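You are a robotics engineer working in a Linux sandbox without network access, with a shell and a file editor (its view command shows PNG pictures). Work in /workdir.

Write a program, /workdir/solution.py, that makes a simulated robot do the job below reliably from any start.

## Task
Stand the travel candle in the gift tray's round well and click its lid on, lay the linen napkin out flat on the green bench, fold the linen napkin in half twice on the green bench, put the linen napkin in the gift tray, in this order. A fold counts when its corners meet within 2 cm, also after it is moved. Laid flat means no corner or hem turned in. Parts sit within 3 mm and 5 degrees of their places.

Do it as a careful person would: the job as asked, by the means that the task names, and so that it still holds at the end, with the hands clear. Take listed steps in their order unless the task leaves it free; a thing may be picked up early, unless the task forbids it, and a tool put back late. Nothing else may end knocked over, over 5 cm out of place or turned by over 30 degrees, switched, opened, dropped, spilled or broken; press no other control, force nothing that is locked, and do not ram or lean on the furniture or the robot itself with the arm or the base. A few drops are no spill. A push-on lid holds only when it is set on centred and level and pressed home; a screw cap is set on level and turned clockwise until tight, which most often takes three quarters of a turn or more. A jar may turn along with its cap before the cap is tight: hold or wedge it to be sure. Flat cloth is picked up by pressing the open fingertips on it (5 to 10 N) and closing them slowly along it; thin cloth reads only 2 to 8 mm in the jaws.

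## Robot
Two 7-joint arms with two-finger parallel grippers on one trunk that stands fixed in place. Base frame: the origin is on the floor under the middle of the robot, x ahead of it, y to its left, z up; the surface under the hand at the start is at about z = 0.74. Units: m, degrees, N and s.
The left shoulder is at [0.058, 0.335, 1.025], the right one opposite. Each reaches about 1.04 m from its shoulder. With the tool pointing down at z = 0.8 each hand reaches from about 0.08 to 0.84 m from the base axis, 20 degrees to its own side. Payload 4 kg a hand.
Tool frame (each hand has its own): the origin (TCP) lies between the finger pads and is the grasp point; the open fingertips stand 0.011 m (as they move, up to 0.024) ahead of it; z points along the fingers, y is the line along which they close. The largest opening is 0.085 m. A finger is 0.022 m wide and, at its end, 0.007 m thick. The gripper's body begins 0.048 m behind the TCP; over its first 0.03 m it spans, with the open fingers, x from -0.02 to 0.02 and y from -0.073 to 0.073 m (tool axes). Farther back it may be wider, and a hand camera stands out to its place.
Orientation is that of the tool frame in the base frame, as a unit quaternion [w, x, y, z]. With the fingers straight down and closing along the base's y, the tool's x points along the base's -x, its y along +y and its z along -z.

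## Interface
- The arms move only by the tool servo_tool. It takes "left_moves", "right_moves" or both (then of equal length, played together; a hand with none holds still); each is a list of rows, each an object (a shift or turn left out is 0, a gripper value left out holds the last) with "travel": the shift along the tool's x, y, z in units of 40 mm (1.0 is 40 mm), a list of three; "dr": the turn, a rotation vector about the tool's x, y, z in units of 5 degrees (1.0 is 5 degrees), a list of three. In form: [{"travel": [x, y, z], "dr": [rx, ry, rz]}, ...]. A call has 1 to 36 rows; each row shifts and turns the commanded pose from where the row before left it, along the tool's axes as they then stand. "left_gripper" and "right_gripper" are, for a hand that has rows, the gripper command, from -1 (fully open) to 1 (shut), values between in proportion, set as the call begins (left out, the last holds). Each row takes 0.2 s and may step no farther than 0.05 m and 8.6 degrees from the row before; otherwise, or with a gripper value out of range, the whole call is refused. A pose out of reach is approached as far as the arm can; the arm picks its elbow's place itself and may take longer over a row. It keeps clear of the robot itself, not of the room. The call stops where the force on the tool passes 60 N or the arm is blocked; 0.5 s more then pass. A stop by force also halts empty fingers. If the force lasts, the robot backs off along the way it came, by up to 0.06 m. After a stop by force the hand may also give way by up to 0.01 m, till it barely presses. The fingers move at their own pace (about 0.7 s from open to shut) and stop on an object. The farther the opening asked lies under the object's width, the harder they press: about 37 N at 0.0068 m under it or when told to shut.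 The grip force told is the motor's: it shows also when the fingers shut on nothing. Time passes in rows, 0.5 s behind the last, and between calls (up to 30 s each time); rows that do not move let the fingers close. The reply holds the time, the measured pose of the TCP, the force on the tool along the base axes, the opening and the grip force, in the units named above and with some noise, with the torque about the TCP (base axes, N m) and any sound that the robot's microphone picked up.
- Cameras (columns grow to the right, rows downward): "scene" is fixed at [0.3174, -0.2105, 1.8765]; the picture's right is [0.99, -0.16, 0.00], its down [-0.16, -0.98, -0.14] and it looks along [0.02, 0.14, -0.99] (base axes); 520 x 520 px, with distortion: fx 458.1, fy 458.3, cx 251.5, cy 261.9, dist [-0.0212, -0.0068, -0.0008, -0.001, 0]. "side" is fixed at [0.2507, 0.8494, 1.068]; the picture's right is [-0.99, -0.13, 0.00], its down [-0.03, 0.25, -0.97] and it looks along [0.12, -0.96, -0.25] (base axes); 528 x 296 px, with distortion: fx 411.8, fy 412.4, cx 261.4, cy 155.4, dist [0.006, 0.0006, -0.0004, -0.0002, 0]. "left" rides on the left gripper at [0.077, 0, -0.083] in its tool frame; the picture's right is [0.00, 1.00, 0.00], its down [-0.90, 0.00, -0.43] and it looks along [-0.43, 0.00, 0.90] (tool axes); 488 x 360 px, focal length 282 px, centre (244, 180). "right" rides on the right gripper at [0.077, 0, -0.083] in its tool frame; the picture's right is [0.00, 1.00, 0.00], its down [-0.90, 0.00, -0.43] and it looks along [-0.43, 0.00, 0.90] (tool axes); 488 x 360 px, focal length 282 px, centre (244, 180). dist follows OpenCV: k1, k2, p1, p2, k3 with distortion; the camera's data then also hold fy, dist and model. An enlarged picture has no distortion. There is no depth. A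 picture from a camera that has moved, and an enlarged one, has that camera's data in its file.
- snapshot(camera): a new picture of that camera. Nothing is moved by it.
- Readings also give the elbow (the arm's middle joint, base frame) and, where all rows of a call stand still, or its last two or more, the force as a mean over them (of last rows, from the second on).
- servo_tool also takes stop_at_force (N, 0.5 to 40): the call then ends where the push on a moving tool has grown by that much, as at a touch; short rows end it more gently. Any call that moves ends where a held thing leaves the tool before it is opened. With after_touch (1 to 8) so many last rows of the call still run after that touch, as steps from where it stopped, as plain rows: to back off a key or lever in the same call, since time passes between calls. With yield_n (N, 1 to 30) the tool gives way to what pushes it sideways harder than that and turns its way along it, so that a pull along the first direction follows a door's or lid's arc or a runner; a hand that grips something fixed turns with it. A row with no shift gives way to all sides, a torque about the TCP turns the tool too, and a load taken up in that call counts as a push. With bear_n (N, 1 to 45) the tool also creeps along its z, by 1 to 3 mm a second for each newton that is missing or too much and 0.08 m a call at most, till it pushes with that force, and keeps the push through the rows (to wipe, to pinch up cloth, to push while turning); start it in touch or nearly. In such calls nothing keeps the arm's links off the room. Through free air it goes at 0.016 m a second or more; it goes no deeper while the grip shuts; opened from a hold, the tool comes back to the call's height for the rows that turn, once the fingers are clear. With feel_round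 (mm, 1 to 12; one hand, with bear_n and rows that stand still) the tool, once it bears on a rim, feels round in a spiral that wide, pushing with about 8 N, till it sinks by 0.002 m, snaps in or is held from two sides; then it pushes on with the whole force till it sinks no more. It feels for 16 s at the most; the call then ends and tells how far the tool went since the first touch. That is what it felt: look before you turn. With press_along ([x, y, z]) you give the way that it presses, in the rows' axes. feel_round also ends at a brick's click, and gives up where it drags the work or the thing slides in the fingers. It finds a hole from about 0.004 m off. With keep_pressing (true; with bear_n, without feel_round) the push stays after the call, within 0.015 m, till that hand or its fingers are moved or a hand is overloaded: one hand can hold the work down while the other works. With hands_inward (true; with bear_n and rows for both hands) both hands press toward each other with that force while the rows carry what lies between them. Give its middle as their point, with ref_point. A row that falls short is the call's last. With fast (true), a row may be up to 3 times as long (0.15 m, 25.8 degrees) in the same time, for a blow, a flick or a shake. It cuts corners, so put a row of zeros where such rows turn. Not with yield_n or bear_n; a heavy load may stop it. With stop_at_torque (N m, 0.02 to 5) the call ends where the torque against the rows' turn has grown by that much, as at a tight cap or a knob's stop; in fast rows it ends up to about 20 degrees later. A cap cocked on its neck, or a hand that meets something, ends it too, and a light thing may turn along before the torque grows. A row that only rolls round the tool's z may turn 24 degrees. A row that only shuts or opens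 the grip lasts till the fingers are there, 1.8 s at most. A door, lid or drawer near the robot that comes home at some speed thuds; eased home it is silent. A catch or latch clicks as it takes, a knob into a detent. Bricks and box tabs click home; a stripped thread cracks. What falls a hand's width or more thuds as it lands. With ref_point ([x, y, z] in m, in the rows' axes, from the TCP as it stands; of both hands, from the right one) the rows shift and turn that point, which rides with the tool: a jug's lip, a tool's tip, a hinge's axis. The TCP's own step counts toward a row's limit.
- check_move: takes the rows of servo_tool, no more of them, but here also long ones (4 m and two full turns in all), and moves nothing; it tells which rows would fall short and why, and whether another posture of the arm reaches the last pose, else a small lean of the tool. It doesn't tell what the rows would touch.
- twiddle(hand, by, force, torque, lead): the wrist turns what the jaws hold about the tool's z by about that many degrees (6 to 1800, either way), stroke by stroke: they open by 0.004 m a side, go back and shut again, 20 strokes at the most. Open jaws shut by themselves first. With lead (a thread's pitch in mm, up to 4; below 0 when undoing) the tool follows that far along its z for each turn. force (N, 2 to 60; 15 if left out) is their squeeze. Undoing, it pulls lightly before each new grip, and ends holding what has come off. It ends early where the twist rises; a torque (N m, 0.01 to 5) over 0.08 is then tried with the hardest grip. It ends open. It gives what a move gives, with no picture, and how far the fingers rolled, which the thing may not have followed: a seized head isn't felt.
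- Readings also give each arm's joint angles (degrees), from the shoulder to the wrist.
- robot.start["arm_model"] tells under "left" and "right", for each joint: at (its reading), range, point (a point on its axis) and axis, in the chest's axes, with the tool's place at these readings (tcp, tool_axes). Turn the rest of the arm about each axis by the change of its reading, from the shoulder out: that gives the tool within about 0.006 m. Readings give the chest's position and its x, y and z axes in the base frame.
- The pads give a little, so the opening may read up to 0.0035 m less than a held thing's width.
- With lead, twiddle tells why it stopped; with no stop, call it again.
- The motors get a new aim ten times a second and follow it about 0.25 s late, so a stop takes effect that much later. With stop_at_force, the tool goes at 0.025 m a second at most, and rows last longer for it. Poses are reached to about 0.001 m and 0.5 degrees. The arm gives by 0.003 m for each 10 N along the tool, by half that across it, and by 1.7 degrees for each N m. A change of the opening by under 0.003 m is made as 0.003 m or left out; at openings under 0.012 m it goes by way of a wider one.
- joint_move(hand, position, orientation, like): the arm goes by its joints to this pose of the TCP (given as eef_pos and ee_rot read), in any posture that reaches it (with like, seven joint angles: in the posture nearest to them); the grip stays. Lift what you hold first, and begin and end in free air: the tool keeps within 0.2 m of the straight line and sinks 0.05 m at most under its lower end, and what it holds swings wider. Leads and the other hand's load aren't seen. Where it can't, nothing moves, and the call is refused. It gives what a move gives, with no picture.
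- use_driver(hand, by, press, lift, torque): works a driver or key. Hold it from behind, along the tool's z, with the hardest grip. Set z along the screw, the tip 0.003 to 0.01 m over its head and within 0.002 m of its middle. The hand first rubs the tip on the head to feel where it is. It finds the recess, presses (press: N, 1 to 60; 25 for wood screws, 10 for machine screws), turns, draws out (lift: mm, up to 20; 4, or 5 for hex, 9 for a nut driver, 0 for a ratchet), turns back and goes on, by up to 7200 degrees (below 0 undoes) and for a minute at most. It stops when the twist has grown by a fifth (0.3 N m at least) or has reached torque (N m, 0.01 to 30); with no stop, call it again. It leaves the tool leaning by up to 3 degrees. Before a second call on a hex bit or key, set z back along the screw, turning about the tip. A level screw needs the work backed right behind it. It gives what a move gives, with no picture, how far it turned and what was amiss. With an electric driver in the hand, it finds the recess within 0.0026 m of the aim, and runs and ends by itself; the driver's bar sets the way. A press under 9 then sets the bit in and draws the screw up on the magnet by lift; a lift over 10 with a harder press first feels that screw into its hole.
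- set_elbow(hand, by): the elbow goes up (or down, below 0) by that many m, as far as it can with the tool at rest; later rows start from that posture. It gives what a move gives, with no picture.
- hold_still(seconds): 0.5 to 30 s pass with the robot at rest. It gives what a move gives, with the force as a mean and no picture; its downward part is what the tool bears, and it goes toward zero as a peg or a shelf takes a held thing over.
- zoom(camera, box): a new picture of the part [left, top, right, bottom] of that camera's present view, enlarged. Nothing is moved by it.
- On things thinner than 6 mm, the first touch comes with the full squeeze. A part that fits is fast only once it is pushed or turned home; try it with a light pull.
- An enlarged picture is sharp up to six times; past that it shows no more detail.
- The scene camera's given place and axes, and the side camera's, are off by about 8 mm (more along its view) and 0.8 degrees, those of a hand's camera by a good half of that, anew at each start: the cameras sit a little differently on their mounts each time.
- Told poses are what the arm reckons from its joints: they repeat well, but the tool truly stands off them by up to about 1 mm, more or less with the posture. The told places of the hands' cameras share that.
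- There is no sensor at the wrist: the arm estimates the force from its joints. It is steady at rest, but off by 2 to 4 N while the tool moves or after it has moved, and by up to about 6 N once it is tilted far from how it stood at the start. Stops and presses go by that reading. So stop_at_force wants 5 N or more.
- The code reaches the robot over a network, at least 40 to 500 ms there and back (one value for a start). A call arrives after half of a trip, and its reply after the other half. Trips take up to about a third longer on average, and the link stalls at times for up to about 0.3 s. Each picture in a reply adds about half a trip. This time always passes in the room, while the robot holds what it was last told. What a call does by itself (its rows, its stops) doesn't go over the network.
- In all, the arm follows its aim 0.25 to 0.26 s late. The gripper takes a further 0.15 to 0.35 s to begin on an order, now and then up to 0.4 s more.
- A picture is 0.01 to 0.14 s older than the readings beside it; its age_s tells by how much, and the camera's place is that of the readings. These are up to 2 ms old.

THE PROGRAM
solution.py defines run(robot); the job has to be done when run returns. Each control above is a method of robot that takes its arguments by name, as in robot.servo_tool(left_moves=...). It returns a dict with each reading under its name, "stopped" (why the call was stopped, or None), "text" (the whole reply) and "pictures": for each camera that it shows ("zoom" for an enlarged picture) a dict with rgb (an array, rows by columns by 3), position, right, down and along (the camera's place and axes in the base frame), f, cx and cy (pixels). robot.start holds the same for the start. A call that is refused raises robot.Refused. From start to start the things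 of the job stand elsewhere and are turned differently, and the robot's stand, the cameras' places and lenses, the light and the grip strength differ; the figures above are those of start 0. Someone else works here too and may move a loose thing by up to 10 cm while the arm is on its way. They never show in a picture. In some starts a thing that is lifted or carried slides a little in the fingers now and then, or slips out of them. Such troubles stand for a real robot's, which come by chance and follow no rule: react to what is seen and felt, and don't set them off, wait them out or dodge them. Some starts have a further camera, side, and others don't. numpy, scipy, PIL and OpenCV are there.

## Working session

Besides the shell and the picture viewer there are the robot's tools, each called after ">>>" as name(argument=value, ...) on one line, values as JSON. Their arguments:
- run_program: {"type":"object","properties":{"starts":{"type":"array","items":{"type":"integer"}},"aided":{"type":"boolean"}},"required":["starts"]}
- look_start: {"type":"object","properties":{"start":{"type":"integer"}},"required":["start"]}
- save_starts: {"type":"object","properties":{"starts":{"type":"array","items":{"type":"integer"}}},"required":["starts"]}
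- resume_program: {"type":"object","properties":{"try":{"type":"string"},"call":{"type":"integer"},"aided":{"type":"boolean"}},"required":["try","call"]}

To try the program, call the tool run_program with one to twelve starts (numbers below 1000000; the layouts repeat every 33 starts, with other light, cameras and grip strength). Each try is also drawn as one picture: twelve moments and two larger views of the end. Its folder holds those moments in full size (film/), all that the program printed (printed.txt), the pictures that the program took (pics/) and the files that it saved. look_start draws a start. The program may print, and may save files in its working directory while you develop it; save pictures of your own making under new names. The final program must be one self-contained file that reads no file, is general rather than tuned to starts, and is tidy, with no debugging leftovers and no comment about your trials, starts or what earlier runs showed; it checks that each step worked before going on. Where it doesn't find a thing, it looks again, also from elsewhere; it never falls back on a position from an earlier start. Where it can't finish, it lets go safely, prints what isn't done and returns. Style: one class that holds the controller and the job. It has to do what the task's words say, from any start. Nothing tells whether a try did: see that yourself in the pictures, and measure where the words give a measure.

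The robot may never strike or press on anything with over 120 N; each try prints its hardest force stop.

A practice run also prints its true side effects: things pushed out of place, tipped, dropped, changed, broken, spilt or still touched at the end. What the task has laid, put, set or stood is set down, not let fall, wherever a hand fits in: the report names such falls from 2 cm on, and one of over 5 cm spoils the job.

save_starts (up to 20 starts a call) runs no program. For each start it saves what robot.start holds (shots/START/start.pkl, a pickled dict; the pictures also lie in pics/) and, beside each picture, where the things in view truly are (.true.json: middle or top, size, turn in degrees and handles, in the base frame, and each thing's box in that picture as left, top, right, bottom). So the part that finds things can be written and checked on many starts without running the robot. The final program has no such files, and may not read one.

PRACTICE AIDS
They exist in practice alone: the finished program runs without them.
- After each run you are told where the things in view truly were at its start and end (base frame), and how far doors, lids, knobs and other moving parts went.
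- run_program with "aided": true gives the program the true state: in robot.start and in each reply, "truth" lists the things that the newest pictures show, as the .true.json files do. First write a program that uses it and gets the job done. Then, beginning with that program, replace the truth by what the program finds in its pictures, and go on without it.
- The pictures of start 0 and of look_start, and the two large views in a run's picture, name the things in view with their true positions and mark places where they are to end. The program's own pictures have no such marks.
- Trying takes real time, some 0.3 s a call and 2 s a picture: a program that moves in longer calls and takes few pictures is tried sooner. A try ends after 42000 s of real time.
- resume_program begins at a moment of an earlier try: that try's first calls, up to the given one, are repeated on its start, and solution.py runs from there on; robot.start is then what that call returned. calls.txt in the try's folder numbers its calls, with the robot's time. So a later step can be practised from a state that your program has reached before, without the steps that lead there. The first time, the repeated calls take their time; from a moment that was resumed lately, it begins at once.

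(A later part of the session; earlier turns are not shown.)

```bash
cd /workdir; cat src/a_head.py src/d_job.py
```

```text
"""Packs the gift tray: candle into its well, lid clicked on, napkin spread, folded twice and laid in.

Everything is found with the two hand cameras. A pose is the 6-vector (x, y, z, yaw, lean x, lean y):
at yaw 0 the fingers point down and close along the base's y, with the camera on the robot's side.
"""
import contextlib
import itertools
import math

import cv2
import numpy as np
from scipy.ndimage import gaussian_filter1d, minimum_filter1d
from scipy.optimize import least_squares
from scipy.spatial import cKDTree
from scipy.spatial.transform import Rotation

HANDS = ('left', 'right')
SIDE = {'left': 1, 'right': -1}
SHOULDER = {'left': np.array([0.058, 0.335, 1.025]), 'right': np.array([0.058, -0.335, 1.025])}
UPPER_ARM, FOREARM, WRIST_TO_TCP = 0.421, 0.314, 0.309
WRIST_NEAREST, WRIST_FARTHEST = 0.25, 0.71
FINGERS_DOWN = np.diag([-1.0, 1.0, -1.0])
# The widest opening, the opening from which cloth is pinched, and how far the fingers reach over a crease.
WIDEST, PINCH, BITE = 0.085, 0.046, 0.03
# Balls that cover fingers, knuckles, camera and wrist: x, y, z in the tool's axes, and the radius.
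HAND_BALLS = np.array([[0, 0.025, 0, 0.02], [0, -0.025, 0, 0.02], [0, 0.047, -0.06, 0.025], [0, -0.047, -0.06, 0.025],
                       [0.08, 0.035, -0.1, 0.028], [0.08, -0.035, -0.1, 0.028], [0, 0, -0.11, 0.045],
                       [0, 0, -0.17, 0.047], [0, 0, -0.24, 0.05], [0, 0, -WRIST_TO_TCP, 0.062]])

PATIENCE = 3300  # s after which no new attempt is begun
BENCH = 0.74
BENCH_RIM = 0.014  # from the bench's front edge to its green mat
FREE_AIR = 0.89  # a height of the TCP that is clear of all things on the bench
CELL = 0.002
NAPKIN_SIDE = 0.338
WHOLE_HEM = 0.145  # half the distance of two hands that hold a whole hem
OPENED = 0.095  # the area from which the napkin is no longer a heap
# By how much the outline of the napkin may be too small, too large and hollow: flat, folded once, folded twice.
SHORTFALL, EXCESS, HOLLOW = (0.006, 0.012, 0.012), (0.009, 0.009, 0.007), (0.013, 0.021, 0.019)
TRAY_SIZE = np.array([0.294, 0.222])
TRAY_TOP, TRAY_FLOOR = 0.764, 0.745
WELL_OFFSET, COMPARTMENT_OFFSET, COMPARTMENT_SIDE = 0.111, -0.033, 0.21
# Round things. radius, far_drop, contrast: the edge that the camera follows; bias: how much too far away
# shading makes it look. width, height: the size. tips: how high over its foot the fingertips take it.
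# seat: what it goes on or into. floor, rim, over: the height of its foot when it is seated, when it is
# caught on the seat's rim, and when it is carried over the seat.
ROUND = {
    'candle': {'radius': 0.023, 'far_drop': 0.005, 'contrast': 0.4, 'bias': 0.0008, 'width': 0.049, 'height': 0.040,
               'tips': 0.0225, 'seat': 'well', 'floor': 0.748, 'rim': TRAY_TOP, 'over': 0.78},
    'lid': {'radius': 0.0257, 'far_drop': 0.0, 'contrast': 0.4, 'bias': -0.0004, 'width': 0.054, 'height': 0.012,
            'tips': 0.0015, 'seat': 'candle', 'floor': 0.778, 'rim': 0.788, 'over': 0.805},
    'well': {'radius': 0.026, 'far_drop': 0.0, 'contrast': 0.25, 'bias': -0.001},
}


# ---------------------------------------------------------------------------------- geometry

def length(v):
    return float(np.linalg.norm(v))


def unit(v):
    return np.asarray(v, float) / max(length(v), 1e-9)


def heading(v):
    return math.degrees(math.atan2(v[1], v[0]))


def wrap(angle):
    return (angle + 180) % 360 - 180


def toward(angle):
    return np.array([math.cos(math.radians(angle)), math.sin(math.radians(angle))])


def turned(v, angle):
    return length(v) * toward(heading(v) + angle)


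def pose(xy, z, yaw, lean=(0.0, 0.0)):
    return np.array([xy[0], xy[1], z, yaw, lean[0], lean[1]], float)


def shifted(p, xy=(0.0, 0.0), z=0.0):
    return p + pose(xy, z, 0)


def axes(p):
    """The tool's axes at a pose, as columns."""
    lean = Rotation.from_rotvec([p[5], -p[4], 0.0], degrees=True)
    return (lean * Rotation.from_euler('z', p[3], degrees=True)).as_matrix() @ FINGERS_DOWN


def reaching(hand, xy, z, yaw, way=None, lean=(0.0, 0.0)):
    """The pose at this place, leaning (outward, or along the way) no more than the arm needs to get there."""
    out = np.append(xy[:2], z) - SHOULDER[hand]
    steps = np.array(sorted(range(-20, 71), key=abs))[:, None]
    leans = lean + steps * (unit(out[:2]) if way is None else math.copysign(1, way @ out[:2]) * way)
    tilt = np.radians(np.linalg.norm(leans, axis=1, keepdims=True))
    fingers = np.hstack([np.radians(leans) * np.sinc(tilt / np.pi), -np.cos(tilt)])
    wrist = np.linalg.norm(out - WRIST_TO_TCP * fingers, axis=1)
    fits = (wrist > WRIST_NEAREST) & (wrist < WRIST_FARTHEST)
    return pose(xy, z, yaw, leans[fits.argmax() if fits.any() else -1])


def lifted(hand, p):
    return p if p[2] >= FREE_AIR else reaching(hand, p, FREE_AIR, p[3], lean=p[4:])


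def elbow_up(hand, p):
    """Joint angles near those of the posture with the elbow up and a little out."""
    azimuth = SIDE[hand] * heading(p[:2] - SHOULDER[hand][:2])
    return [-azimuth - 20, 35, -30, 85, 20, 65, wrap(azimuth - SIDE[hand] * p[3] + 180)]


def arm_balls(hand, p):
    """Balls that cover the hand and the forearm at a pose, with the elbow up."""
    centres = p[:3] + HAND_BALLS[:, :3] @ axes(p).T
    arm = centres[-1] - SHOULDER[hand]
    along = (length(arm) ** 2 + UPPER_ARM ** 2 - FOREARM ** 2) / (2 * length(arm))
    up = unit([0, 0, 1] - unit(arm)[2] * unit(arm)) * math.sqrt(max(UPPER_ARM ** 2 - along ** 2, 0))
    forearm = np.linspace(SHOULDER[hand] + along * unit(arm) + up, centres[-1], 4, endpoint=False)
    return np.column_stack([np.vstack([centres, forearm]), np.append(HAND_BALLS[:, 3], [0.06] * 4)])


def gap(balls, others):
    return (np.linalg.norm(balls[:, None, :3] - others[:, :3], axis=2) - balls[:, 3:] - others[:, 3]).min()


def kept_apart(poses_at, least):
    """The hands' poses, as poses_at gives them for the smallest lean apart that keeps them clear of each other."""
    for splay in least + np.arange(0, 21, 2):
        poses = poses_at(splay)
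        if len(poses) < 2 or gap(*(arm_balls(hand, p) for hand, p in poses.items())) > 0.008:
            break
    return poses


def tip_ahead(width):
    """How far the fingertips stand ahead of the TCP at an opening."""
    return float(np.interp(width, [0.0, 0.03, 0.05, 0.06, WIDEST], [0.0245, 0.0235, 0.0205, 0.0185, 0.011]))


def touching(hand, xy, yaw, height=0.0, lean=(0.0, 0.0)):
    """The pose that puts the shut fingertips at this height over a point of the bench."""
    p = reaching(hand, xy, BENCH + height + tip_ahead(0), yaw, lean=lean)
    tips = axes(p)[:, 2] * tip_ahead(0)
    return pose(xy - tips[:2], BENCH + height - tips[2] + 0.011 * abs(axes(p)[2, 0]), yaw, p[4:])


def pinching(hand, xy, yaw, opening, lean=(0.0, 0.0)):
    """The pose from which both open fingertips, level with each other, come down round a point of the bench."""
    p = reaching(hand, xy, BENCH + tip_ahead(opening), yaw, toward(yaw), lean)
    tool = axes(p)
    tips = tool[:, 2] * (tip_ahead(opening) + 0.006) - 0.011 * np.clip(tool[2, 0] / 0.08, -1, 1) * tool[:, 0]
    return pose(xy - tips[:2], BENCH - tips[2], yaw, p[4:])


def grid(low, high, cell, z):
    x, y = np.meshgrid(np.arange(low[0], high[0], cell), np.arange(low[1], high[1], cell), indexing='ij')
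    return np.stack([x, y, np.full_like(x, z)], -1)


def grid_around(middle, span, cell, z):
    return grid(np.asarray(middle[:2]) - span, np.asarray(middle[:2]) + span + cell / 2, cell, z)


# ---------------------------------------------------------------------- controller and job

class GiftPacker:
    """Moves the two arms and does the job step by step; a step that can't be done raises RuntimeError."""

    def __init__(self, robot):
        self.robot, self.now = robot, robot.start
        self.mat = dict.fromkeys(HANDS)
        self.mount = dict.fromkeys(HANDS, np.zeros(6))
        self.front = self.well = self.tray = self.tray_axis = self.napkin = None
        # The way along x in which the napkin was last laid out, and where the hands then let it go.
        self.laid, self.held = 0, []
        self.clicked = False

    # ------------------------------------------------------------------------------ moving

    def at(self, hand):
        """The hand's measured pose."""
        position, (w, x, y, z) = self.now[hand + '_eef_pos'], self.now[hand + '_ee_rot']
        tool = Rotation.from_quat([x, y, z, w]).as_matrix()
        lean = unit(tool[:2, 2]) * math.degrees(math.atan2(length(tool[:2, 2]), -tool[2, 2]))
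        yaw = -heading((axes(pose(position, 0, 0, lean)).T @ tool)[:2, 0])
        wound = heading(position - SHOULDER[hand]) + SIDE[hand] * (180 - self.now[hand + '_joint angles'][6])
        return pose(position, position[2], wound + wrap(yaw - wound), lean)

    def width(self, hand):
        return self.now[hand + '_width']

    def is_at(self, hand, p):
        miss = self.at(hand) - p
        return length(miss[:3]) < 0.004 and abs(wrap(miss[3])) + length(miss[4:]) < 4

    def move(self, paths, step=0.048, turn=8.3, width=None, rows=1, **options):
        """Takes the hands together through their waypoints, and tells what stopped them, if anything."""
        ways = [np.vstack([self.at(hand), path]) for hand, path in paths.items()]
        ways = np.array([np.pad(w, ((0, max(map(len, ways)) - len(w)), (0, 0)), 'edge') for w in ways])
        legs = np.diff(ways, axis=1)
        need = np.maximum(np.linalg.norm(legs[..., :3], axis=2) / step,
                          (np.abs(legs[..., 3]) + np.linalg.norm(legs[..., 4:], axis=2)) / turn).max(0)
        knots = np.append(0, np.cumsum(need + 1e-6))
        count, moves = max(rows, math.ceil(knots[-1] - 1e-3)), {}
        for hand, way in zip(paths, ways):
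            way = np.column_stack([np.interp(np.linspace(0, knots[-1], count + 1), knots, c) for c in way.T])
            moves[hand] = [{'travel': (axes(a).T @ (b - a)[:3] / 0.04).tolist(),
                            'dr': (Rotation.from_matrix(axes(a).T @ axes(b)).as_rotvec(degrees=True) / 5).tolist()}
                           for a, b in zip(way, way[1:])]
            if width is not None:
                options[hand + '_gripper'] = float(np.clip(1 - 2 * width / WIDEST, -1, 1))
        for k in range(0, count, 36):
            self.now = self.robot.servo_tool(**{h + '_moves': m[k:k + 36] for h, m in moves.items()}, **options)
            self.clicked |= 'snap' in self.now['text'] or 'click' in self.now['text']
            if self.now['stopped']:
                return self.now['stopped']
        return None

    def hold(self, hands, rows=1, **options):
        return self.move({hand: self.at(hand) for hand in hands}, rows=rows, **options)

    def try_go(self, targets, width=None):
        """Takes empty hands to their poses, a long way through free air; tells whether they got there."""
        far = [h for h, p in targets.items() if length((p - self.at(h))[:2]) > 0.07 or abs((p - self.at(h))[3]) > 30]
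        low = [h for h in far if self.at(h)[2] < FREE_AIR - 0.01]
        if low:
            self.move({hand: lifted(hand, self.at(hand)) for hand in low})
        for hand in far:
            p = lifted(hand, targets[hand])
            x, y, z, w = Rotation.from_matrix(axes(p)).as_quat()
            with contextlib.suppress(self.robot.Refused):
                self.now = self.robot.joint_move(hand=hand, position=p[:3].tolist(), orientation=[w, x, y, z],
                                                 like=elbow_up(hand, p))
        if not all(self.is_at(h, p) and (width is None or abs(self.width(h) - width) < 0.003) for h, p in targets.items()):
            self.move({h: [lifted(h, p) if h in far else p, p] for h, p in targets.items()}, width=width)
        return all(self.is_at(hand, p) for hand, p in targets.items())

    def go(self, targets, width=None):
        if not (self.try_go(targets, width) or self.try_go(targets, width)):
            raise RuntimeError(f'the {" or ".join(targets)} hand does not get where it should')

    # ----------------------------------------------------------------------------- looking

    def look(self, hand):
        picture = self.robot.snapshot(camera=hand)['pictures'][hand]
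        view = remount(make_view(picture, hand, self.mat[hand]), self.mount[hand])
        self.mat[hand] = view['mat']
        return view

    def calibrate(self):
        """Finds the bench's front edge and how the cameras sit on the hands, from views of the mat."""
        self.go({hand: pose((0.36, SIDE[hand] * 0.22), 1.1, SIDE[hand] * 10) for hand in reversed(HANDS)}, WIDEST)
        views = [self.look(hand) for hand in HANDS]
        x = min(find_front(views) + 0.2, 0.58)
        for yaw, z in ((190, 0.92), (100, 0.92), (10, 0.9), (10, 1.0)):
            self.go({hand: pose((x, SIDE[hand] * 0.23), z, SIDE[hand] * yaw) for hand in HANDS}, WIDEST)
            views += [self.look(hand) for hand in HANDS]
        self.mount = mount_errors(views)
        self.front = find_front([remount(view, self.mount[view['hand']]) for view in views])

    def survey(self, finder):
        """Looks over the bench from one place after another till finder, given a view, finds something."""
        for ahead, aside, z in ((0.05, 0.25, 1.1), (0.0, 0.4, 1.05), (0.15, 0.15, 1.05), (0.2, 0.35, 1.0)):
            self.go({h: reaching(h, (max(self.front + ahead, 0.3), SIDE[h] * min(aside, 0.3 + 0.1 * SIDE[h])), z, SIDE[h] * 15)
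                     for h in HANDS}, WIDEST)
            for hand in HANDS:
                found = finder(self.look(hand))
                if found is not None:
                    return found
        return None

    def inspect(self, hand, kind, guess, yaw):
        """Looks closely at a round thing from just above, and gives the middle of its top or None."""
        target = reaching(hand, guess[:2] + 0.05 * toward(yaw), max(guess[2] + 0.07, 0.845), yaw)
        self.go({hand: target}, 0.076)
        return spot_round(self.look(hand), kind, guess, 0.014)

    def locate_tray(self):
        """Finds the tray's well and compartment."""
        middle = self.tray
        for z in (1.1, 1.12, 1.15, 1.08):
            if middle is None:
                middle = self.survey(lambda view: find_tray(view)[0] if view['hand'] == 'right' else None)
            if middle is None:
                break
            self.go({'right': reaching('right', middle + [0, 0.015], z, -90)})
            view = self.look('right')
            middle, axis = find_tray(view)
            if axis is None:
                continue
            if self.tray_axis is None:
                self.tray_axis = max(axis, -axis, key=lambda way: fit_round(
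                    view, 'well', np.append(middle + WELL_OFFSET * way, TRAY_TOP), 0.012)[1])
            self.tray_axis = axis * np.sign(self.tray_axis @ axis)
            self.tray, self.well = middle, middle + WELL_OFFSET * self.tray_axis
            return
        raise RuntimeError('the gift tray is not found')

    # ---------------------------------------------------------------------- candle and lid

    def room_map(self, view):
        """Points of the bench and how far each lies from the nearest thing on it that the view shows."""
        points = grid((self.front, -0.7), (self.front + 0.6, 0.75), 2 * CELL, BENCH + 0.01)
        return points[..., :2], depth(~shrink(bench_map([view], points)[1], 1)) * 2 * CELL

    def roomy_yaw(self, hand, top, view):
        """The yaw at which the open fingers have most room beside a part."""
        points, room = self.room_map(view)

        def cost(turn):
            fingers = [top[:2] + reach * toward(SIDE[hand] * turn + 90) for reach in (-0.06, 0.06)]
            free = min(0.02, *(room.flat[np.linalg.norm(points - f, axis=2).argmin()] for f in fingers))
            uneven = abs(axes(reaching(hand, top, BENCH + 0.025, SIDE[hand] * turn))[2, 1])
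            return turn / 8000 + uneven / 2 - free

        return SIDE[hand] * min(range(20, 171, 15), key=cost)

    def relay_spot(self, view):
        """A bare place near the bench's front that both hands reach."""
        points, room = self.room_map(view)
        far = np.max([np.linalg.norm(points - SHOULDER[hand][:2], axis=2) for hand in HANDS], 0)
        inside = np.minimum(points[..., 0] - self.front, points[..., 1] - self.well[1] - TRAY_SIZE[1] / 2)
        score = np.minimum(np.minimum(room, inside), 0.09) - 0.1 * far - (far > 0.65)
        return points.reshape(-1, 2)[score.argmax()]

    def route(self, start, end, view):
        """Points of a short way over the bench from start to end that keeps off what lies between."""
        points, room = self.room_map(view)
        room[np.linalg.norm(points - start, axis=2) < 0.05] = 1
        room[points[..., 1] < self.well[1] + TRAY_SIZE[1]] = 1

        def cost(way):
            cells = np.clip((way - points[0, 0]) / (2 * CELL), 0, np.array(room.shape) - 1).astype(int)
            crowded = np.clip(0.05 - room[tuple(cells.T)], 0, None)
            return np.linalg.norm(np.diff(way, axis=0), axis=1) @ (1 + 200 * crowded[1:])

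        low, high = np.minimum(start, end), np.maximum(start, end) + 0.02
        vias = [(start + end) / 2, *grid((self.front + 0.03, low[1]), high, 0.02, 0)[..., :2].reshape(-1, 2)]
        return min((np.vstack([np.linspace(start, via, 25), np.linspace(via, end, 25)]) for via in vias), key=cost)

    def holds(self, hand, kind):
        return abs(self.width(hand) - ROUND[kind]['width']) < 0.004 and self.now[hand + '_grasp_force'] > 5

    def let_go(self, hand):
        for _ in range(2):
            if self.width(hand) < 0.07:
                self.hold([hand], width=0.076)
        self.move({hand: lifted(hand, self.at(hand))})

    def pick(self, hand, kind, guess, yaw):
        """Grips the candle or lid by its sides, and gives the middle of its top in the tool's axes, or None."""
        shape = ROUND[kind]
        top = self.inspect(hand, kind, guess, yaw)
        if top is None:
            return None
        grip = reaching(hand, top, top[2] - shape['height'] + shape['tips'] + tip_ahead(shape['width']), yaw)
        self.move({hand: shifted(grip, z=top[2] + 0.035 - grip[2])})
        self.move({hand: grip}, 0.005, stop_at_force=12)
        between = spot_round(self.look(hand), kind, top, 0.008)
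        if self.is_at(hand, grip) and between is not None and length(between - top) < 0.005:
            self.hold([hand], width=shape['width'] - 0.008)
            if self.holds(hand, kind):
                return axes(grip).T @ (top - self.at(hand)[:3]) * [1, 0, 1]
        self.let_go(hand)
        return None

    def carry(self, hand, kind, held, way, yaw):
        """Carries the held part low along the way, and higher near the well; tells whether it got there."""
        here, lift = self.at(hand), held[2] + ROUND[kind]['height']
        feet = np.interp(np.linalg.norm(way - self.well, axis=1), [0.08, 0.14], [ROUND[kind]['over'], TRAY_TOP + 0.008])
        path = [pose(xy, foot + lift, turn, turned(here[4:], turn - here[3]))
                for xy, foot, turn in zip(way, feet, np.interp(range(len(way)), [10, 40], [here[3], yaw]))]
        self.move({hand: path}, 0.035)
        return self.holds(hand, kind) and self.is_at(hand, path[-1])

    def set_down(self, hand, kind, held, xy, floor, rim):
        """Lowers the held part onto the floor at xy; where it lands on a rim instead, feels round for the way in."""
        p, tool = self.at(hand), axes(self.at(hand))
        seen = fit_round(self.look(hand), kind, p[:3] + tool @ held, 0.012, [tool[:, 2], np.zeros(3)])[0]
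        slid = (seen - p[:3]) @ tool[:, 2] - held[2]
        foot = tool @ (held + [0, 0, slid if 0.0045 < abs(slid) < 0.011 else 0]) - [0, 0, ROUND[kind]['height']]
        down = pose(xy - foot[:2], floor - foot[2], p[3], p[4:])
        misses = grid_around((0, 0), 0.006, 0.0003, 0)[..., :2]
        belief = np.exp(-(misses ** 2).sum(-1) / (2 * 0.0015 ** 2))
        for _ in range(12):
            aim = shifted(down, misses.reshape(-1, 2)[blur(belief, 3).argmax()])
            over = shifted(aim, z=rim - floor + 0.006)
            self.move({hand: [pose(self.at(hand), max(over[2], self.at(hand)[2]), p[3], p[4:]),
                              pose(over, max(over[2], self.at(hand)[2]), p[3], p[4:]), over]}, 0.02, rows=2)
            self.move({hand: shifted(aim, z=-0.008)}, 0.002, stop_at_force=6)
            if not self.holds(hand, kind):
                return False
            if rim == floor or self.at(hand)[2] - down[2] < (rim - floor) / 2:
                return True
            belief[np.linalg.norm(misses - (self.at(hand) - down)[:2], axis=-1) < 0.0012] *= 0.1
        return False

    def transfer(self, hand, kind, top, view, to_well):
        """Takes the candle or lid from where it is to the well, or to a place where the right hand gets it."""
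        shape, yaw = ROUND[kind], SIDE[hand] * 70
        held = self.pick(hand, kind, top, self.roomy_yaw(hand, top, view))
        if held is None:
            return False
        if to_well and self.carry(hand, kind, held, self.route(top[:2], self.well + 0.06 * toward(yaw), view), yaw):
            self.move({hand: shifted(self.at(hand), z=max(0.0, 0.835 - self.at(hand)[2]))})
            seat = spot_round(self.look(hand), shape['seat'], np.append(self.well, shape['rim']), 0.012)
            if seat is not None:
                self.well = seat[:2]
                if self.set_down(hand, kind, held, self.well, shape['floor'], shape['rim']):
                    self.let_go(hand)
                    return True
        if self.holds(hand, kind):
            spot = self.relay_spot(view)
            self.carry(hand, kind, held, self.route(self.at(hand)[:2], spot, view), yaw)
            if self.holds(hand, kind):
                self.set_down(hand, kind, held, self.at(hand)[:2], BENCH, BENCH)
        self.let_go(hand)
        return False

    def bring(self, kind):
        """Finds the candle or lid and sets it in its place at the well, by way of the left hand if need be."""
        def finder(view):
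            top = find_round(view, kind)
            return None if top is None else (top, view)

        for _ in range(8):
            found = self.survey(finder)
            if found is None:
                break
            top, view = found
            if length((top - SHOULDER['right'])[:2]) > 0.66:
                self.transfer('left', kind, top, view, False)
                continue
            self.go({'left': pose((0.3, 0.5), 1.05, 40)})
            if not self.transfer('right', kind, top, view, True):
                self.locate_tray()
                continue
            top = self.inspect('right', kind, np.append(self.well, ROUND[kind]['floor'] + ROUND[kind]['height']), -70)
            if top is not None and length(top[:2] - self.well) < 0.005:
                self.well = top[:2] if kind == 'candle' else self.well
                return
            if top is not None:
                self.transfer('right', kind, top, view, False)
        raise RuntimeError(f'the {kind} does not get to its place')

    def stand_candle(self):
        self.calibrate()
        self.locate_tray()
        self.bring('candle')

    def close_candle(self):
        """Sets the lid on the candle and presses it home with the shut fingertips."""
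        self.clicked = False
        self.bring('lid')
        seated = pose(self.well, ROUND['lid']['floor'] + ROUND['lid']['height'] + tip_ahead(0), -70)
        self.go({'right': shifted(seated, z=0.025)}, 0)
        self.hold(['right'], width=0)
        for deeper in (0.0, 0.0015, 0.003):
            self.move({'right': shifted(seated, z=-0.005)}, 0.003, stop_at_force=8)
            self.hold(['right'], 8, bear_n=45)
            if deeper and not self.clicked:
                self.move({'right': shifted(self.at('right'), z=-deeper)}, rows=3)
            home = self.clicked or deeper == 0.003 and self.at('right')[2] < seated[2]
            self.move({'right': shifted(seated, z=0.03)})
            if home:
                return
        raise RuntimeError('the lid does not click on')
```

```bash
cd /workdir; cat src/c_cloth.py src/x_log.py src/x_live.py src/x_run.py; cat src/dev.py
```

```text
# ---------------------------------------------------------------------- finding the napkin

def cross(a, b):
    return a[..., 0] * b[..., 1] - a[..., 1] * b[..., 0]


def trace(mask, points):
    """A mask's outline, counterclockwise, with a point every millimetre."""
    cells = max(cv2.findContours(mask.astype(np.uint8), cv2.RETR_EXTERNAL, cv2.CHAIN_APPROX_NONE)[0], key=len)[:, 0]
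    line = gaussian_filter1d(points[cells[:, 1], cells[:, 0], :2], 1.2, axis=0, mode='wrap')
    line = line if cross(line, np.roll(line, -1, 0)).sum() > 0 else line[::-1]
    line = np.vstack([line, line[0]])
    run = np.append(0, np.cumsum(np.linalg.norm(np.diff(line, axis=0), axis=1)))
    return np.column_stack([np.interp(np.arange(0, run[-1], 0.001), run, c) for c in line.T])


def find_napkin(views, points, free):
    """The napkin on the free points: its outline, where that is red, and whether all of it shows; or None."""
    bare, covered = bench_map(views, points)
    cell, covered = points[1, 0, 0] - points[0, 0, 0], covered & free
    linen = np.any([sample(v, v['clear'] & (v['warm'] > 0.2) & (np.abs(v['blue'] - 0.02) < 0.08), points) > 0.5
                    for v in views], 0)
    red = np.any([sample(v, v['clear'] & (v['warm'] > 0.55), points) > 0.5 for v in views], 0)
    parts = [b for b in blobs(shrink(covered, 4)) if (b & linen).sum() > max(0.4 * b.sum(), 0.004 / cell ** 2)
             and (b & red).sum() > 0.004 * b.sum()]
    if not parts:
        return None
    mask = grow(parts[0], 9) & grow(shrink(covered, 2), 3) & covered
    outline = trace(mask, points)
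    return {'outline': outline, 'red': cKDTree(points[red & mask][:, :2]).query(outline)[0] < 0.006,
            'whole': bare[grow(mask, 3) & ~mask].mean() > 0.97}


def find_newcomer(before, after, points):
    """The outline of what has come into the tray between two views of it, or None."""
    change = np.abs(sample(after, after['warm'], points) - sample(before, before['warm'], points)) > 0.05
    parts = blobs(shrink(grow(change & (sample(after, after['clear'], points) > 0.99), 2), 10))
    return trace(grow(parts[0], 12) & shrink(grow(change, 3), 3), points) if parts else None


def inner_angles(outline, reach):
    back, ahead = np.roll(outline, reach, 0) - outline, np.roll(outline, -reach, 0) - outline
    return np.degrees(np.arctan2(cross(ahead, back), (ahead * back).sum(1))) % 360


def vertex(outline, k, reach=30):
    """The outline at its point k: the place, the way inward, and how much it looks like a corner of the napkin."""
    sides = [np.take(outline, k + way * np.arange(6, reach + 6), 0, mode='wrap') for way in (1, -1)]
    middles, ways = [s.mean(0) for s in sides], [unit(s[-10:].mean(0) - s[:10].mean(0)) for s in sides]
    tip = middles[0] + ways[0] * cross(middles[1] - middles[0], ways[1]) / max(cross(*ways), 0.2)
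    bent = max(np.abs(cross(s - m, w)).max() for s, m, w in zip(sides, middles, ways))
    blunt = np.linalg.norm(outline - tip, axis=1).min()
    angle = heading([ways[0] @ ways[1], cross(*ways)]) % 360
    return {'index': k, 'at': tip if blunt < 0.006 else outline[k], 'inward': toward(heading(ways[0]) + angle / 2),
            'angle': angle,
            'square': 1 / (1 + ((angle - 90) / (15 if angle > 90 else 30)) ** 2 + ((blunt + 2 * bent) / 0.007) ** 2)}


def vertices(outline):
    angles = inner_angles(outline, 30)
    return [vertex(outline, k) for k in np.flatnonzero((angles < 150) & (angles == minimum_filter1d(angles, 30, mode='wrap')))]


def ranked_pairs(napkin, trailing, weights):
    """Pairs of points that likely lie on one hem, at best at its corners: (score, first, next), the best first.

    trailing tells for each point of the outline how far it lies behind the edge that was last held: what hung
    lowest is a true corner or hem, while the held edge may be a mere fold. weights tell how much that counts
    for the point that trails less and for the one that trails more. In a heap, a red stripe marks a hem; once
    the napkin is open, a puckered hem comes first, to be stretched.
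    """
    outline = napkin['outline']
    jutting, notches = vertices(outline), np.clip(inner_angles(outline, 20) - 190, 0, None)
    opened = area(outline) > OPENED
    plain = [dict(vertex(outline, k), square=0.0) for k in range(0, len(outline), 25)]
    pairs = []
    for a, b in itertools.chain(itertools.permutations(jutting, 2), itertools.product(jutting, plain),
                                itertools.product(plain, jutting)):
        between = (a['index'] + np.arange((b['index'] - a['index']) % len(outline))) % len(outline)
        span, way, run = length(b['at'] - a['at']), unit(b['at'] - a['at']), len(between) / 1000
        if span < 0.17 or run > 0.45:
            continue
        straight = 1 / (1 + (np.abs(cross(outline[between] - a['at'], way)).max() / 0.02) ** 2)
        fitting = 1 / (1 + ((span - np.clip(span, 0.3, 0.34)) / 0.015) ** 2)
        limit = min(0.21 + 0.2 * straight, NAPKIN_SIDE + 0.013)
        behind = np.sort(np.clip(trailing[[a['index'], b['index']]], 0, 0.25))
        puckered = notches[between].max() > 55 and behind[1] > 0.06
        score = (1.4 * max(a['square'], b['square']) + 0.7 * min(a['square'], b['square']) + straight * (0.3 + fitting)
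                 + 3 * min(run, limit) - 6 * max(run - limit, 0) - notches[between].sum() / 2500 + behind @ weights
                 + (2.5 * puckered if opened else 0.8 * napkin['red'][between].mean()))
        pairs.append((score, a, b))
    return sorted(pairs, key=lambda pair: -pair[0])


def inside(outline, points):
    """How far each point lies inside the outline."""
    distance, k = cKDTree(outline).query(points)
    along = np.roll(outline, -3, 0) - np.roll(outline, 3, 0)
    return distance * np.sign(cross(along[k], points - outline[k]))


def pinch_spot(outline, point, closing, opening):
    """The place nearest to a point at which both fingertips stand on the cloth, and how far off that is."""
    spots = grid_around(point, 0.06, CELL, 0)[..., :2].reshape(-1, 2)
    margin = np.minimum(*(inside(outline, spots + s * (opening / 2 + 0.0035) * closing) for s in (1, -1)))
    off = np.linalg.norm(spots - point, axis=1) + 5 * np.clip(0.007 - margin, 0, None)
    return spots[off.argmin()], off.min()


def frame(outline):
    """The corners of the smallest rectangle round the outline, counterclockwise from the near left one."""
    box = cv2.boxPoints(cv2.minAreaRect((outline * 1000).astype(np.float32))).astype(float) / 1000
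    return np.array(sorted(box, key=lambda c: (heading(c - box.mean(0)) - 90) % 360))


def sides(box):
    """The rectangle's short and long side."""
    return np.sort(np.linalg.norm(box[:2] - box[1:3], axis=1))


def hollow(outline):
    """How far the outline stays behind the rectangle round it, at the worst place."""
    box = frame(outline)
    rim = np.linspace(box, np.roll(box, -1, 0), 40).reshape(-1, 1, 2)
    return np.linalg.norm(rim - outline, axis=2).min(1).max()


def square_rim(outline):
    """Points along each side of the square that the whole napkin could fill, in the order of the frame."""
    box = frame(outline)
    for k in (1, 3):
        lack = NAPKIN_SIDE - length(box[k] - box[0])
        if lack > 0.012:
            box = box + lack * np.outer(np.sign((box - box.mean(0)) @ (box[k] - box[0])), unit(box[k] - box[0]))
    return np.linspace(box, np.roll(box, -1, 0), 40, axis=1)


def flaws(outline):
    """Where the outline stays behind the whole napkin's square: (point of the square, point of the outline)."""
    rim = square_rim(outline).reshape(-1, 2)
    lacks, nearest = cKDTree(outline).query(rim)
    found = []
    while lacks.max() > 0.0085:
        k = lacks.argmax()
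        found.append((rim[k], outline[nearest[k]]))
        lacks[np.linalg.norm(rim - rim[k], axis=1) < 0.06] = 0
    return found


def area(outline):
    return cross(outline, np.roll(outline, -1, 0)).sum() / 2


def is_folded(outline, folds):
    """Whether the outline is that of the napkin neatly folded so many times; 0 for the napkin laid flat."""
    off = sides(frame(outline)) - NAPKIN_SIDE / np.array([[1, 1], [2, 1], [2, 2]][folds])
    return off.min() > -SHORTFALL[folds] and off.max() < EXCESS[folds] and hollow(outline) < HOLLOW[folds]




PATIENCE = 1500
REPEAT_UNTIL = 950


class Logged(GiftPacker):
    def report(self, tag, outline, *more):
        t = self.robot.thing('linen napkin')
        c = np.array(t['own_corners']) if t else np.zeros((4, 3))
        g = [length(c[i] - c[j]) for i, j in itertools.combinations(range(4), 2)]
        note(tag, np.round(sides(frame(outline)) * 1e3).astype(int), 'h%.0f' % (hollow(outline) * 1e3), 'a%.3f' % area(outline),
             t and t['lies_open'], t and 'top%.0f' % (t['top_z'] * 1e3 - 740),
             np.array([v * 1e3 for v in g if v < 0.15 and t and t['lies_open'] < 0.56]).round().astype(int), *more)

    def see_napkin(self):
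        found = super().see_napkin()
        note('SEE')
        self.report('STATE', found['outline'])
        return found

    def squeeze(self, hands):
        super().squeeze(hands)
        note('W', *('%.1f/%.0f' % (self.width(h) * 1e3, self.now[h + '_grasp_force']) for h in hands))

    def pinch(self, grips, opening=PINCH, force=8):
        got = super().pinch(grips, opening, force)
        if not got:
            note('EMPTY')
        return got

    def choose_grips(self, *a):
        c = super().choose_grips(*a)
        d = c[0]['left'] - c[0]['right'] if len(c[0]) > 1 else (0, 1)
        note('CHOICE', 0, 0, '(%d,%s,%.0f)' % (c[1], 'FT'[bool(c[2])], heading(d)))
        return c

    def trail_out(self, *a):
        half = super().trail_out(*a)
        note('LOST') if half is None else note('half', half)
        return half

    def draw(self, outline, side):
        note('DRAW', side)
        super().draw(outline, side)

    def iron(self, outline):
        note('IRON', 'x', len(flaws(outline)))
        super().iron(outline)

    def spread_napkin(self, napkin):
        outline = super().spread_napkin(napkin)
        note('FLAT ')
        return outline

    def fold_again(self, outline):
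        note('FOLD2')
        super().fold_again(outline)

    def scoop(self, *a):
        got = super().scoop(*a)
        self.look('right')
        note('W scoop', got)
        return got

    def unscoop(self, out):
        self.look('right')
        super().unscoop(out)

    def unfold(self, *a):
        note('FIX unfold')
        return super().unfold(*a)

    def is_packed(self, outline):
        good = super().is_packed(outline)
        self.report('TRAY', outline, good, np.abs(outline - self.within_tray(outline)).max(), self.now['time_s'])
        view = self.look('right')
        uv = project(view, np.column_stack([frame(outline), np.full(4, 0.75)]))
        lo, hi = np.clip(uv.min(0) - 8, 0, None), np.minimum(uv.max(0) + 8, (488, 360))
        with contextlib.suppress(self.robot.Refused):
            self.robot.zoom(camera='right', box=[int(v) for v in (*lo, *hi)])
        return good and self.now['time_s'] > REPEAT_UNTIL

    def pack_napkin(self):
        self.robot.parts = False
        note('mount', self.mount, 'front', self.front)
        note('lid at 0 well', self.well)
        note('VARIANT', self.front, 'tray', self.tray, self.tray_axis)
        super().pack_napkin()


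def run(robot):
    Logged(robot).run()


PATIENCE = 1e9
# rise, opening, force, inset
VARIANTS = [(0.035, 0.046, 8, 0.012), (0.065, 0.046, 8, 0.012), (0.035, 0.046, 18, 0.012), (0.065, 0.038, 8, 0.016),
            (0.0, 0.046, 12, 0.012), (0.05, 0.054, 8, 0.012)]


class Live(Logged):
    stage, count = 'candle', None

    def corners(self):
        return np.array(self.robot.thing('linen napkin')['own_corners'])

    def do_candle(self):
        self.stand_candle()
        self.close_candle()
        self.robot.parts = False
        note('mount', self.mount, 'front', self.front)
        note('lid at 0 well', self.well)
        note('VARIANT', self.front, 'tray', self.tray, self.tray_axis)
        self.napkin = self.workplace() + [0.1, 0.3]
        self.seen = self.see_napkin()
        return 'spread'

    def do_see(self):
        self.seen = self.see_napkin()
        return 'trial'

    def do_spread(self):
        outline = self.spread_napkin(self.seen)
        c = self.corners()
        near, far = np.argsort(c[:, 0])[:2], np.argsort(c[:, 0])[2:]
        near, far = near[np.argsort(-c[near, 1])], far[np.argsort(-c[far, 1])]
        self.order, self.k = [near[0], far[0], far[1], near[1]], 0
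        self.fold_once(outline)
        return 'see'

    def do_trial(self):
        outline = self.seen['outline']
        if not is_folded(outline, 1):
            note('SPOILT')
            return 'spread'
        self.count = int(self.now['time_s'] * 10) if self.count is None else self.count + 1
        variant = VARIANTS[self.count % len(VARIANTS)]
        c0 = self.corners()[self.order]
        crease, hem = self.middle_line(outline)
        along = turned(unit(crease - hem), 90)
        note('TRY', *variant)
        held = self.take_layers(crease, hem, *variant)
        self.look('right')
        c = self.corners()[self.order]
        tips = self.tips('right')
        note('RESULT', '/'.join(map(str, variant)), 'k%d' % self.k, 'W %.1f %.1f' % tuple(self.width(h) * 1e3 for h in HANDS),
             '| before', *('%3.0f' % abs(v) for v in (c0[:, :2] - hem) @ along * 1e3),
             '| after', *('%3.0f' % abs(v) for v in (c[:, :2] - tips[:2]) @ along * 1e3),
             '| gaps', *('%2.0f' % (length(a - b) * 1e3) for a, b in (c0[:2], c0[2:], c[:2], c[2:])))
        self.k += 1
        self.smooth((crease + hem) / 2, along)
        return 'see'

    def step(self):
        self.stage = getattr(self, 'do_' + self.stage)()
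        return self.stage


def run(robot):
    GiftPacker(robot).run()


# ---------------------------------------------------------------- development wrapper
import pickle as _pickle, time as _time, traceback as _tb, builtins as _bi


class _Logged:
    def __init__(self, robot):
        self._r, self.start, self.Refused, self.n = robot, robot.start, robot.Refused, 0
        self.log = open('log.txt', 'w', buffering=1)
        self.dump = open('calls.pkl', 'wb')
        self.truth = robot.start.get('truth')
        self._save('start', {}, robot.start)

    def _save(self, name, kw, r):
        r = dict(r)
        r['pictures'] = {c: dict(p, rgb=cv2.imencode('.png', p['rgb'])[1]) for c, p in r.get('pictures', {}).items()}
        _pickle.dump((name, kw, r), self.dump); self.dump.flush()

    def __getattr__(self, name):
        def call(**kw):
            t = _time.time()
            r = getattr(self._r, name)(**kw)
            self.n += 1
            self._save(name, kw, r)
            if r.get('truth') and r.get('pictures'): self.truth = r['truth']
            args = {k: (len(v) if k.endswith('moves') else np.round(v, 3).tolist() if not isinstance(v, (str, bool)) else v) for k, v in kw.items()}
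            s = f'#{self.n} {name} {args} real {_time.time() - t:.0f}'
            if 'time_s' in r:
                s += f" t={r['time_s']}"
                for h in ('left', 'right'):
                    if h + '_moves' in kw or kw.get('hand') == h:
                        s += f" | {h[0]} {r[h + '_eef_pos']} F{r[h + '_wrist_force']} w{r[h + '_width']} g{r[h + '_grasp_force']}"
                extra = [l for l in r['text'].split('\n') if not l.startswith(('time_s', 'left_', 'right_', 'chest', 'left joints', 'right joints'))]
                if extra: s += ' || ' + ' / '.join(extra)
            elif name == 'check_move':
                s += ' ' + r['text']
            elif r.get('truth'):
                for o in r['truth']:
                    if o['name'] == 'linen napkin': s += f" nap {o['own_corners']} open {o['lies_open']} top {o['top_z']}"
                    elif o['name'].startswith('travel') and getattr(self, 'parts', True): s += f" {o['name'][-3:]} {o['centre']} tilt {o['tilt']}"
            self.log.write(s + '\n')
            return r
        return call

    def thing(self, name):
        for o in self.truth or []:
            if o['name'] == name: return o


_LOG = []


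def note(*a):
    s = ' '.join(str(np.round(x, 4).tolist()) if isinstance(x, (np.ndarray, np.floating, float)) else str(x) for x in a)
    if _LOG: _LOG[0].write('    ' + s + '\n')
    else: _bi.print('    ' + s)


_run = run


def run(robot):
    r = _Logged(robot)
    _LOG[:] = [r.log]
    try:
        _run(r)
    except Exception:
        note(_tb.format_exc())
        print(_tb.format_exc()[-400:])
```

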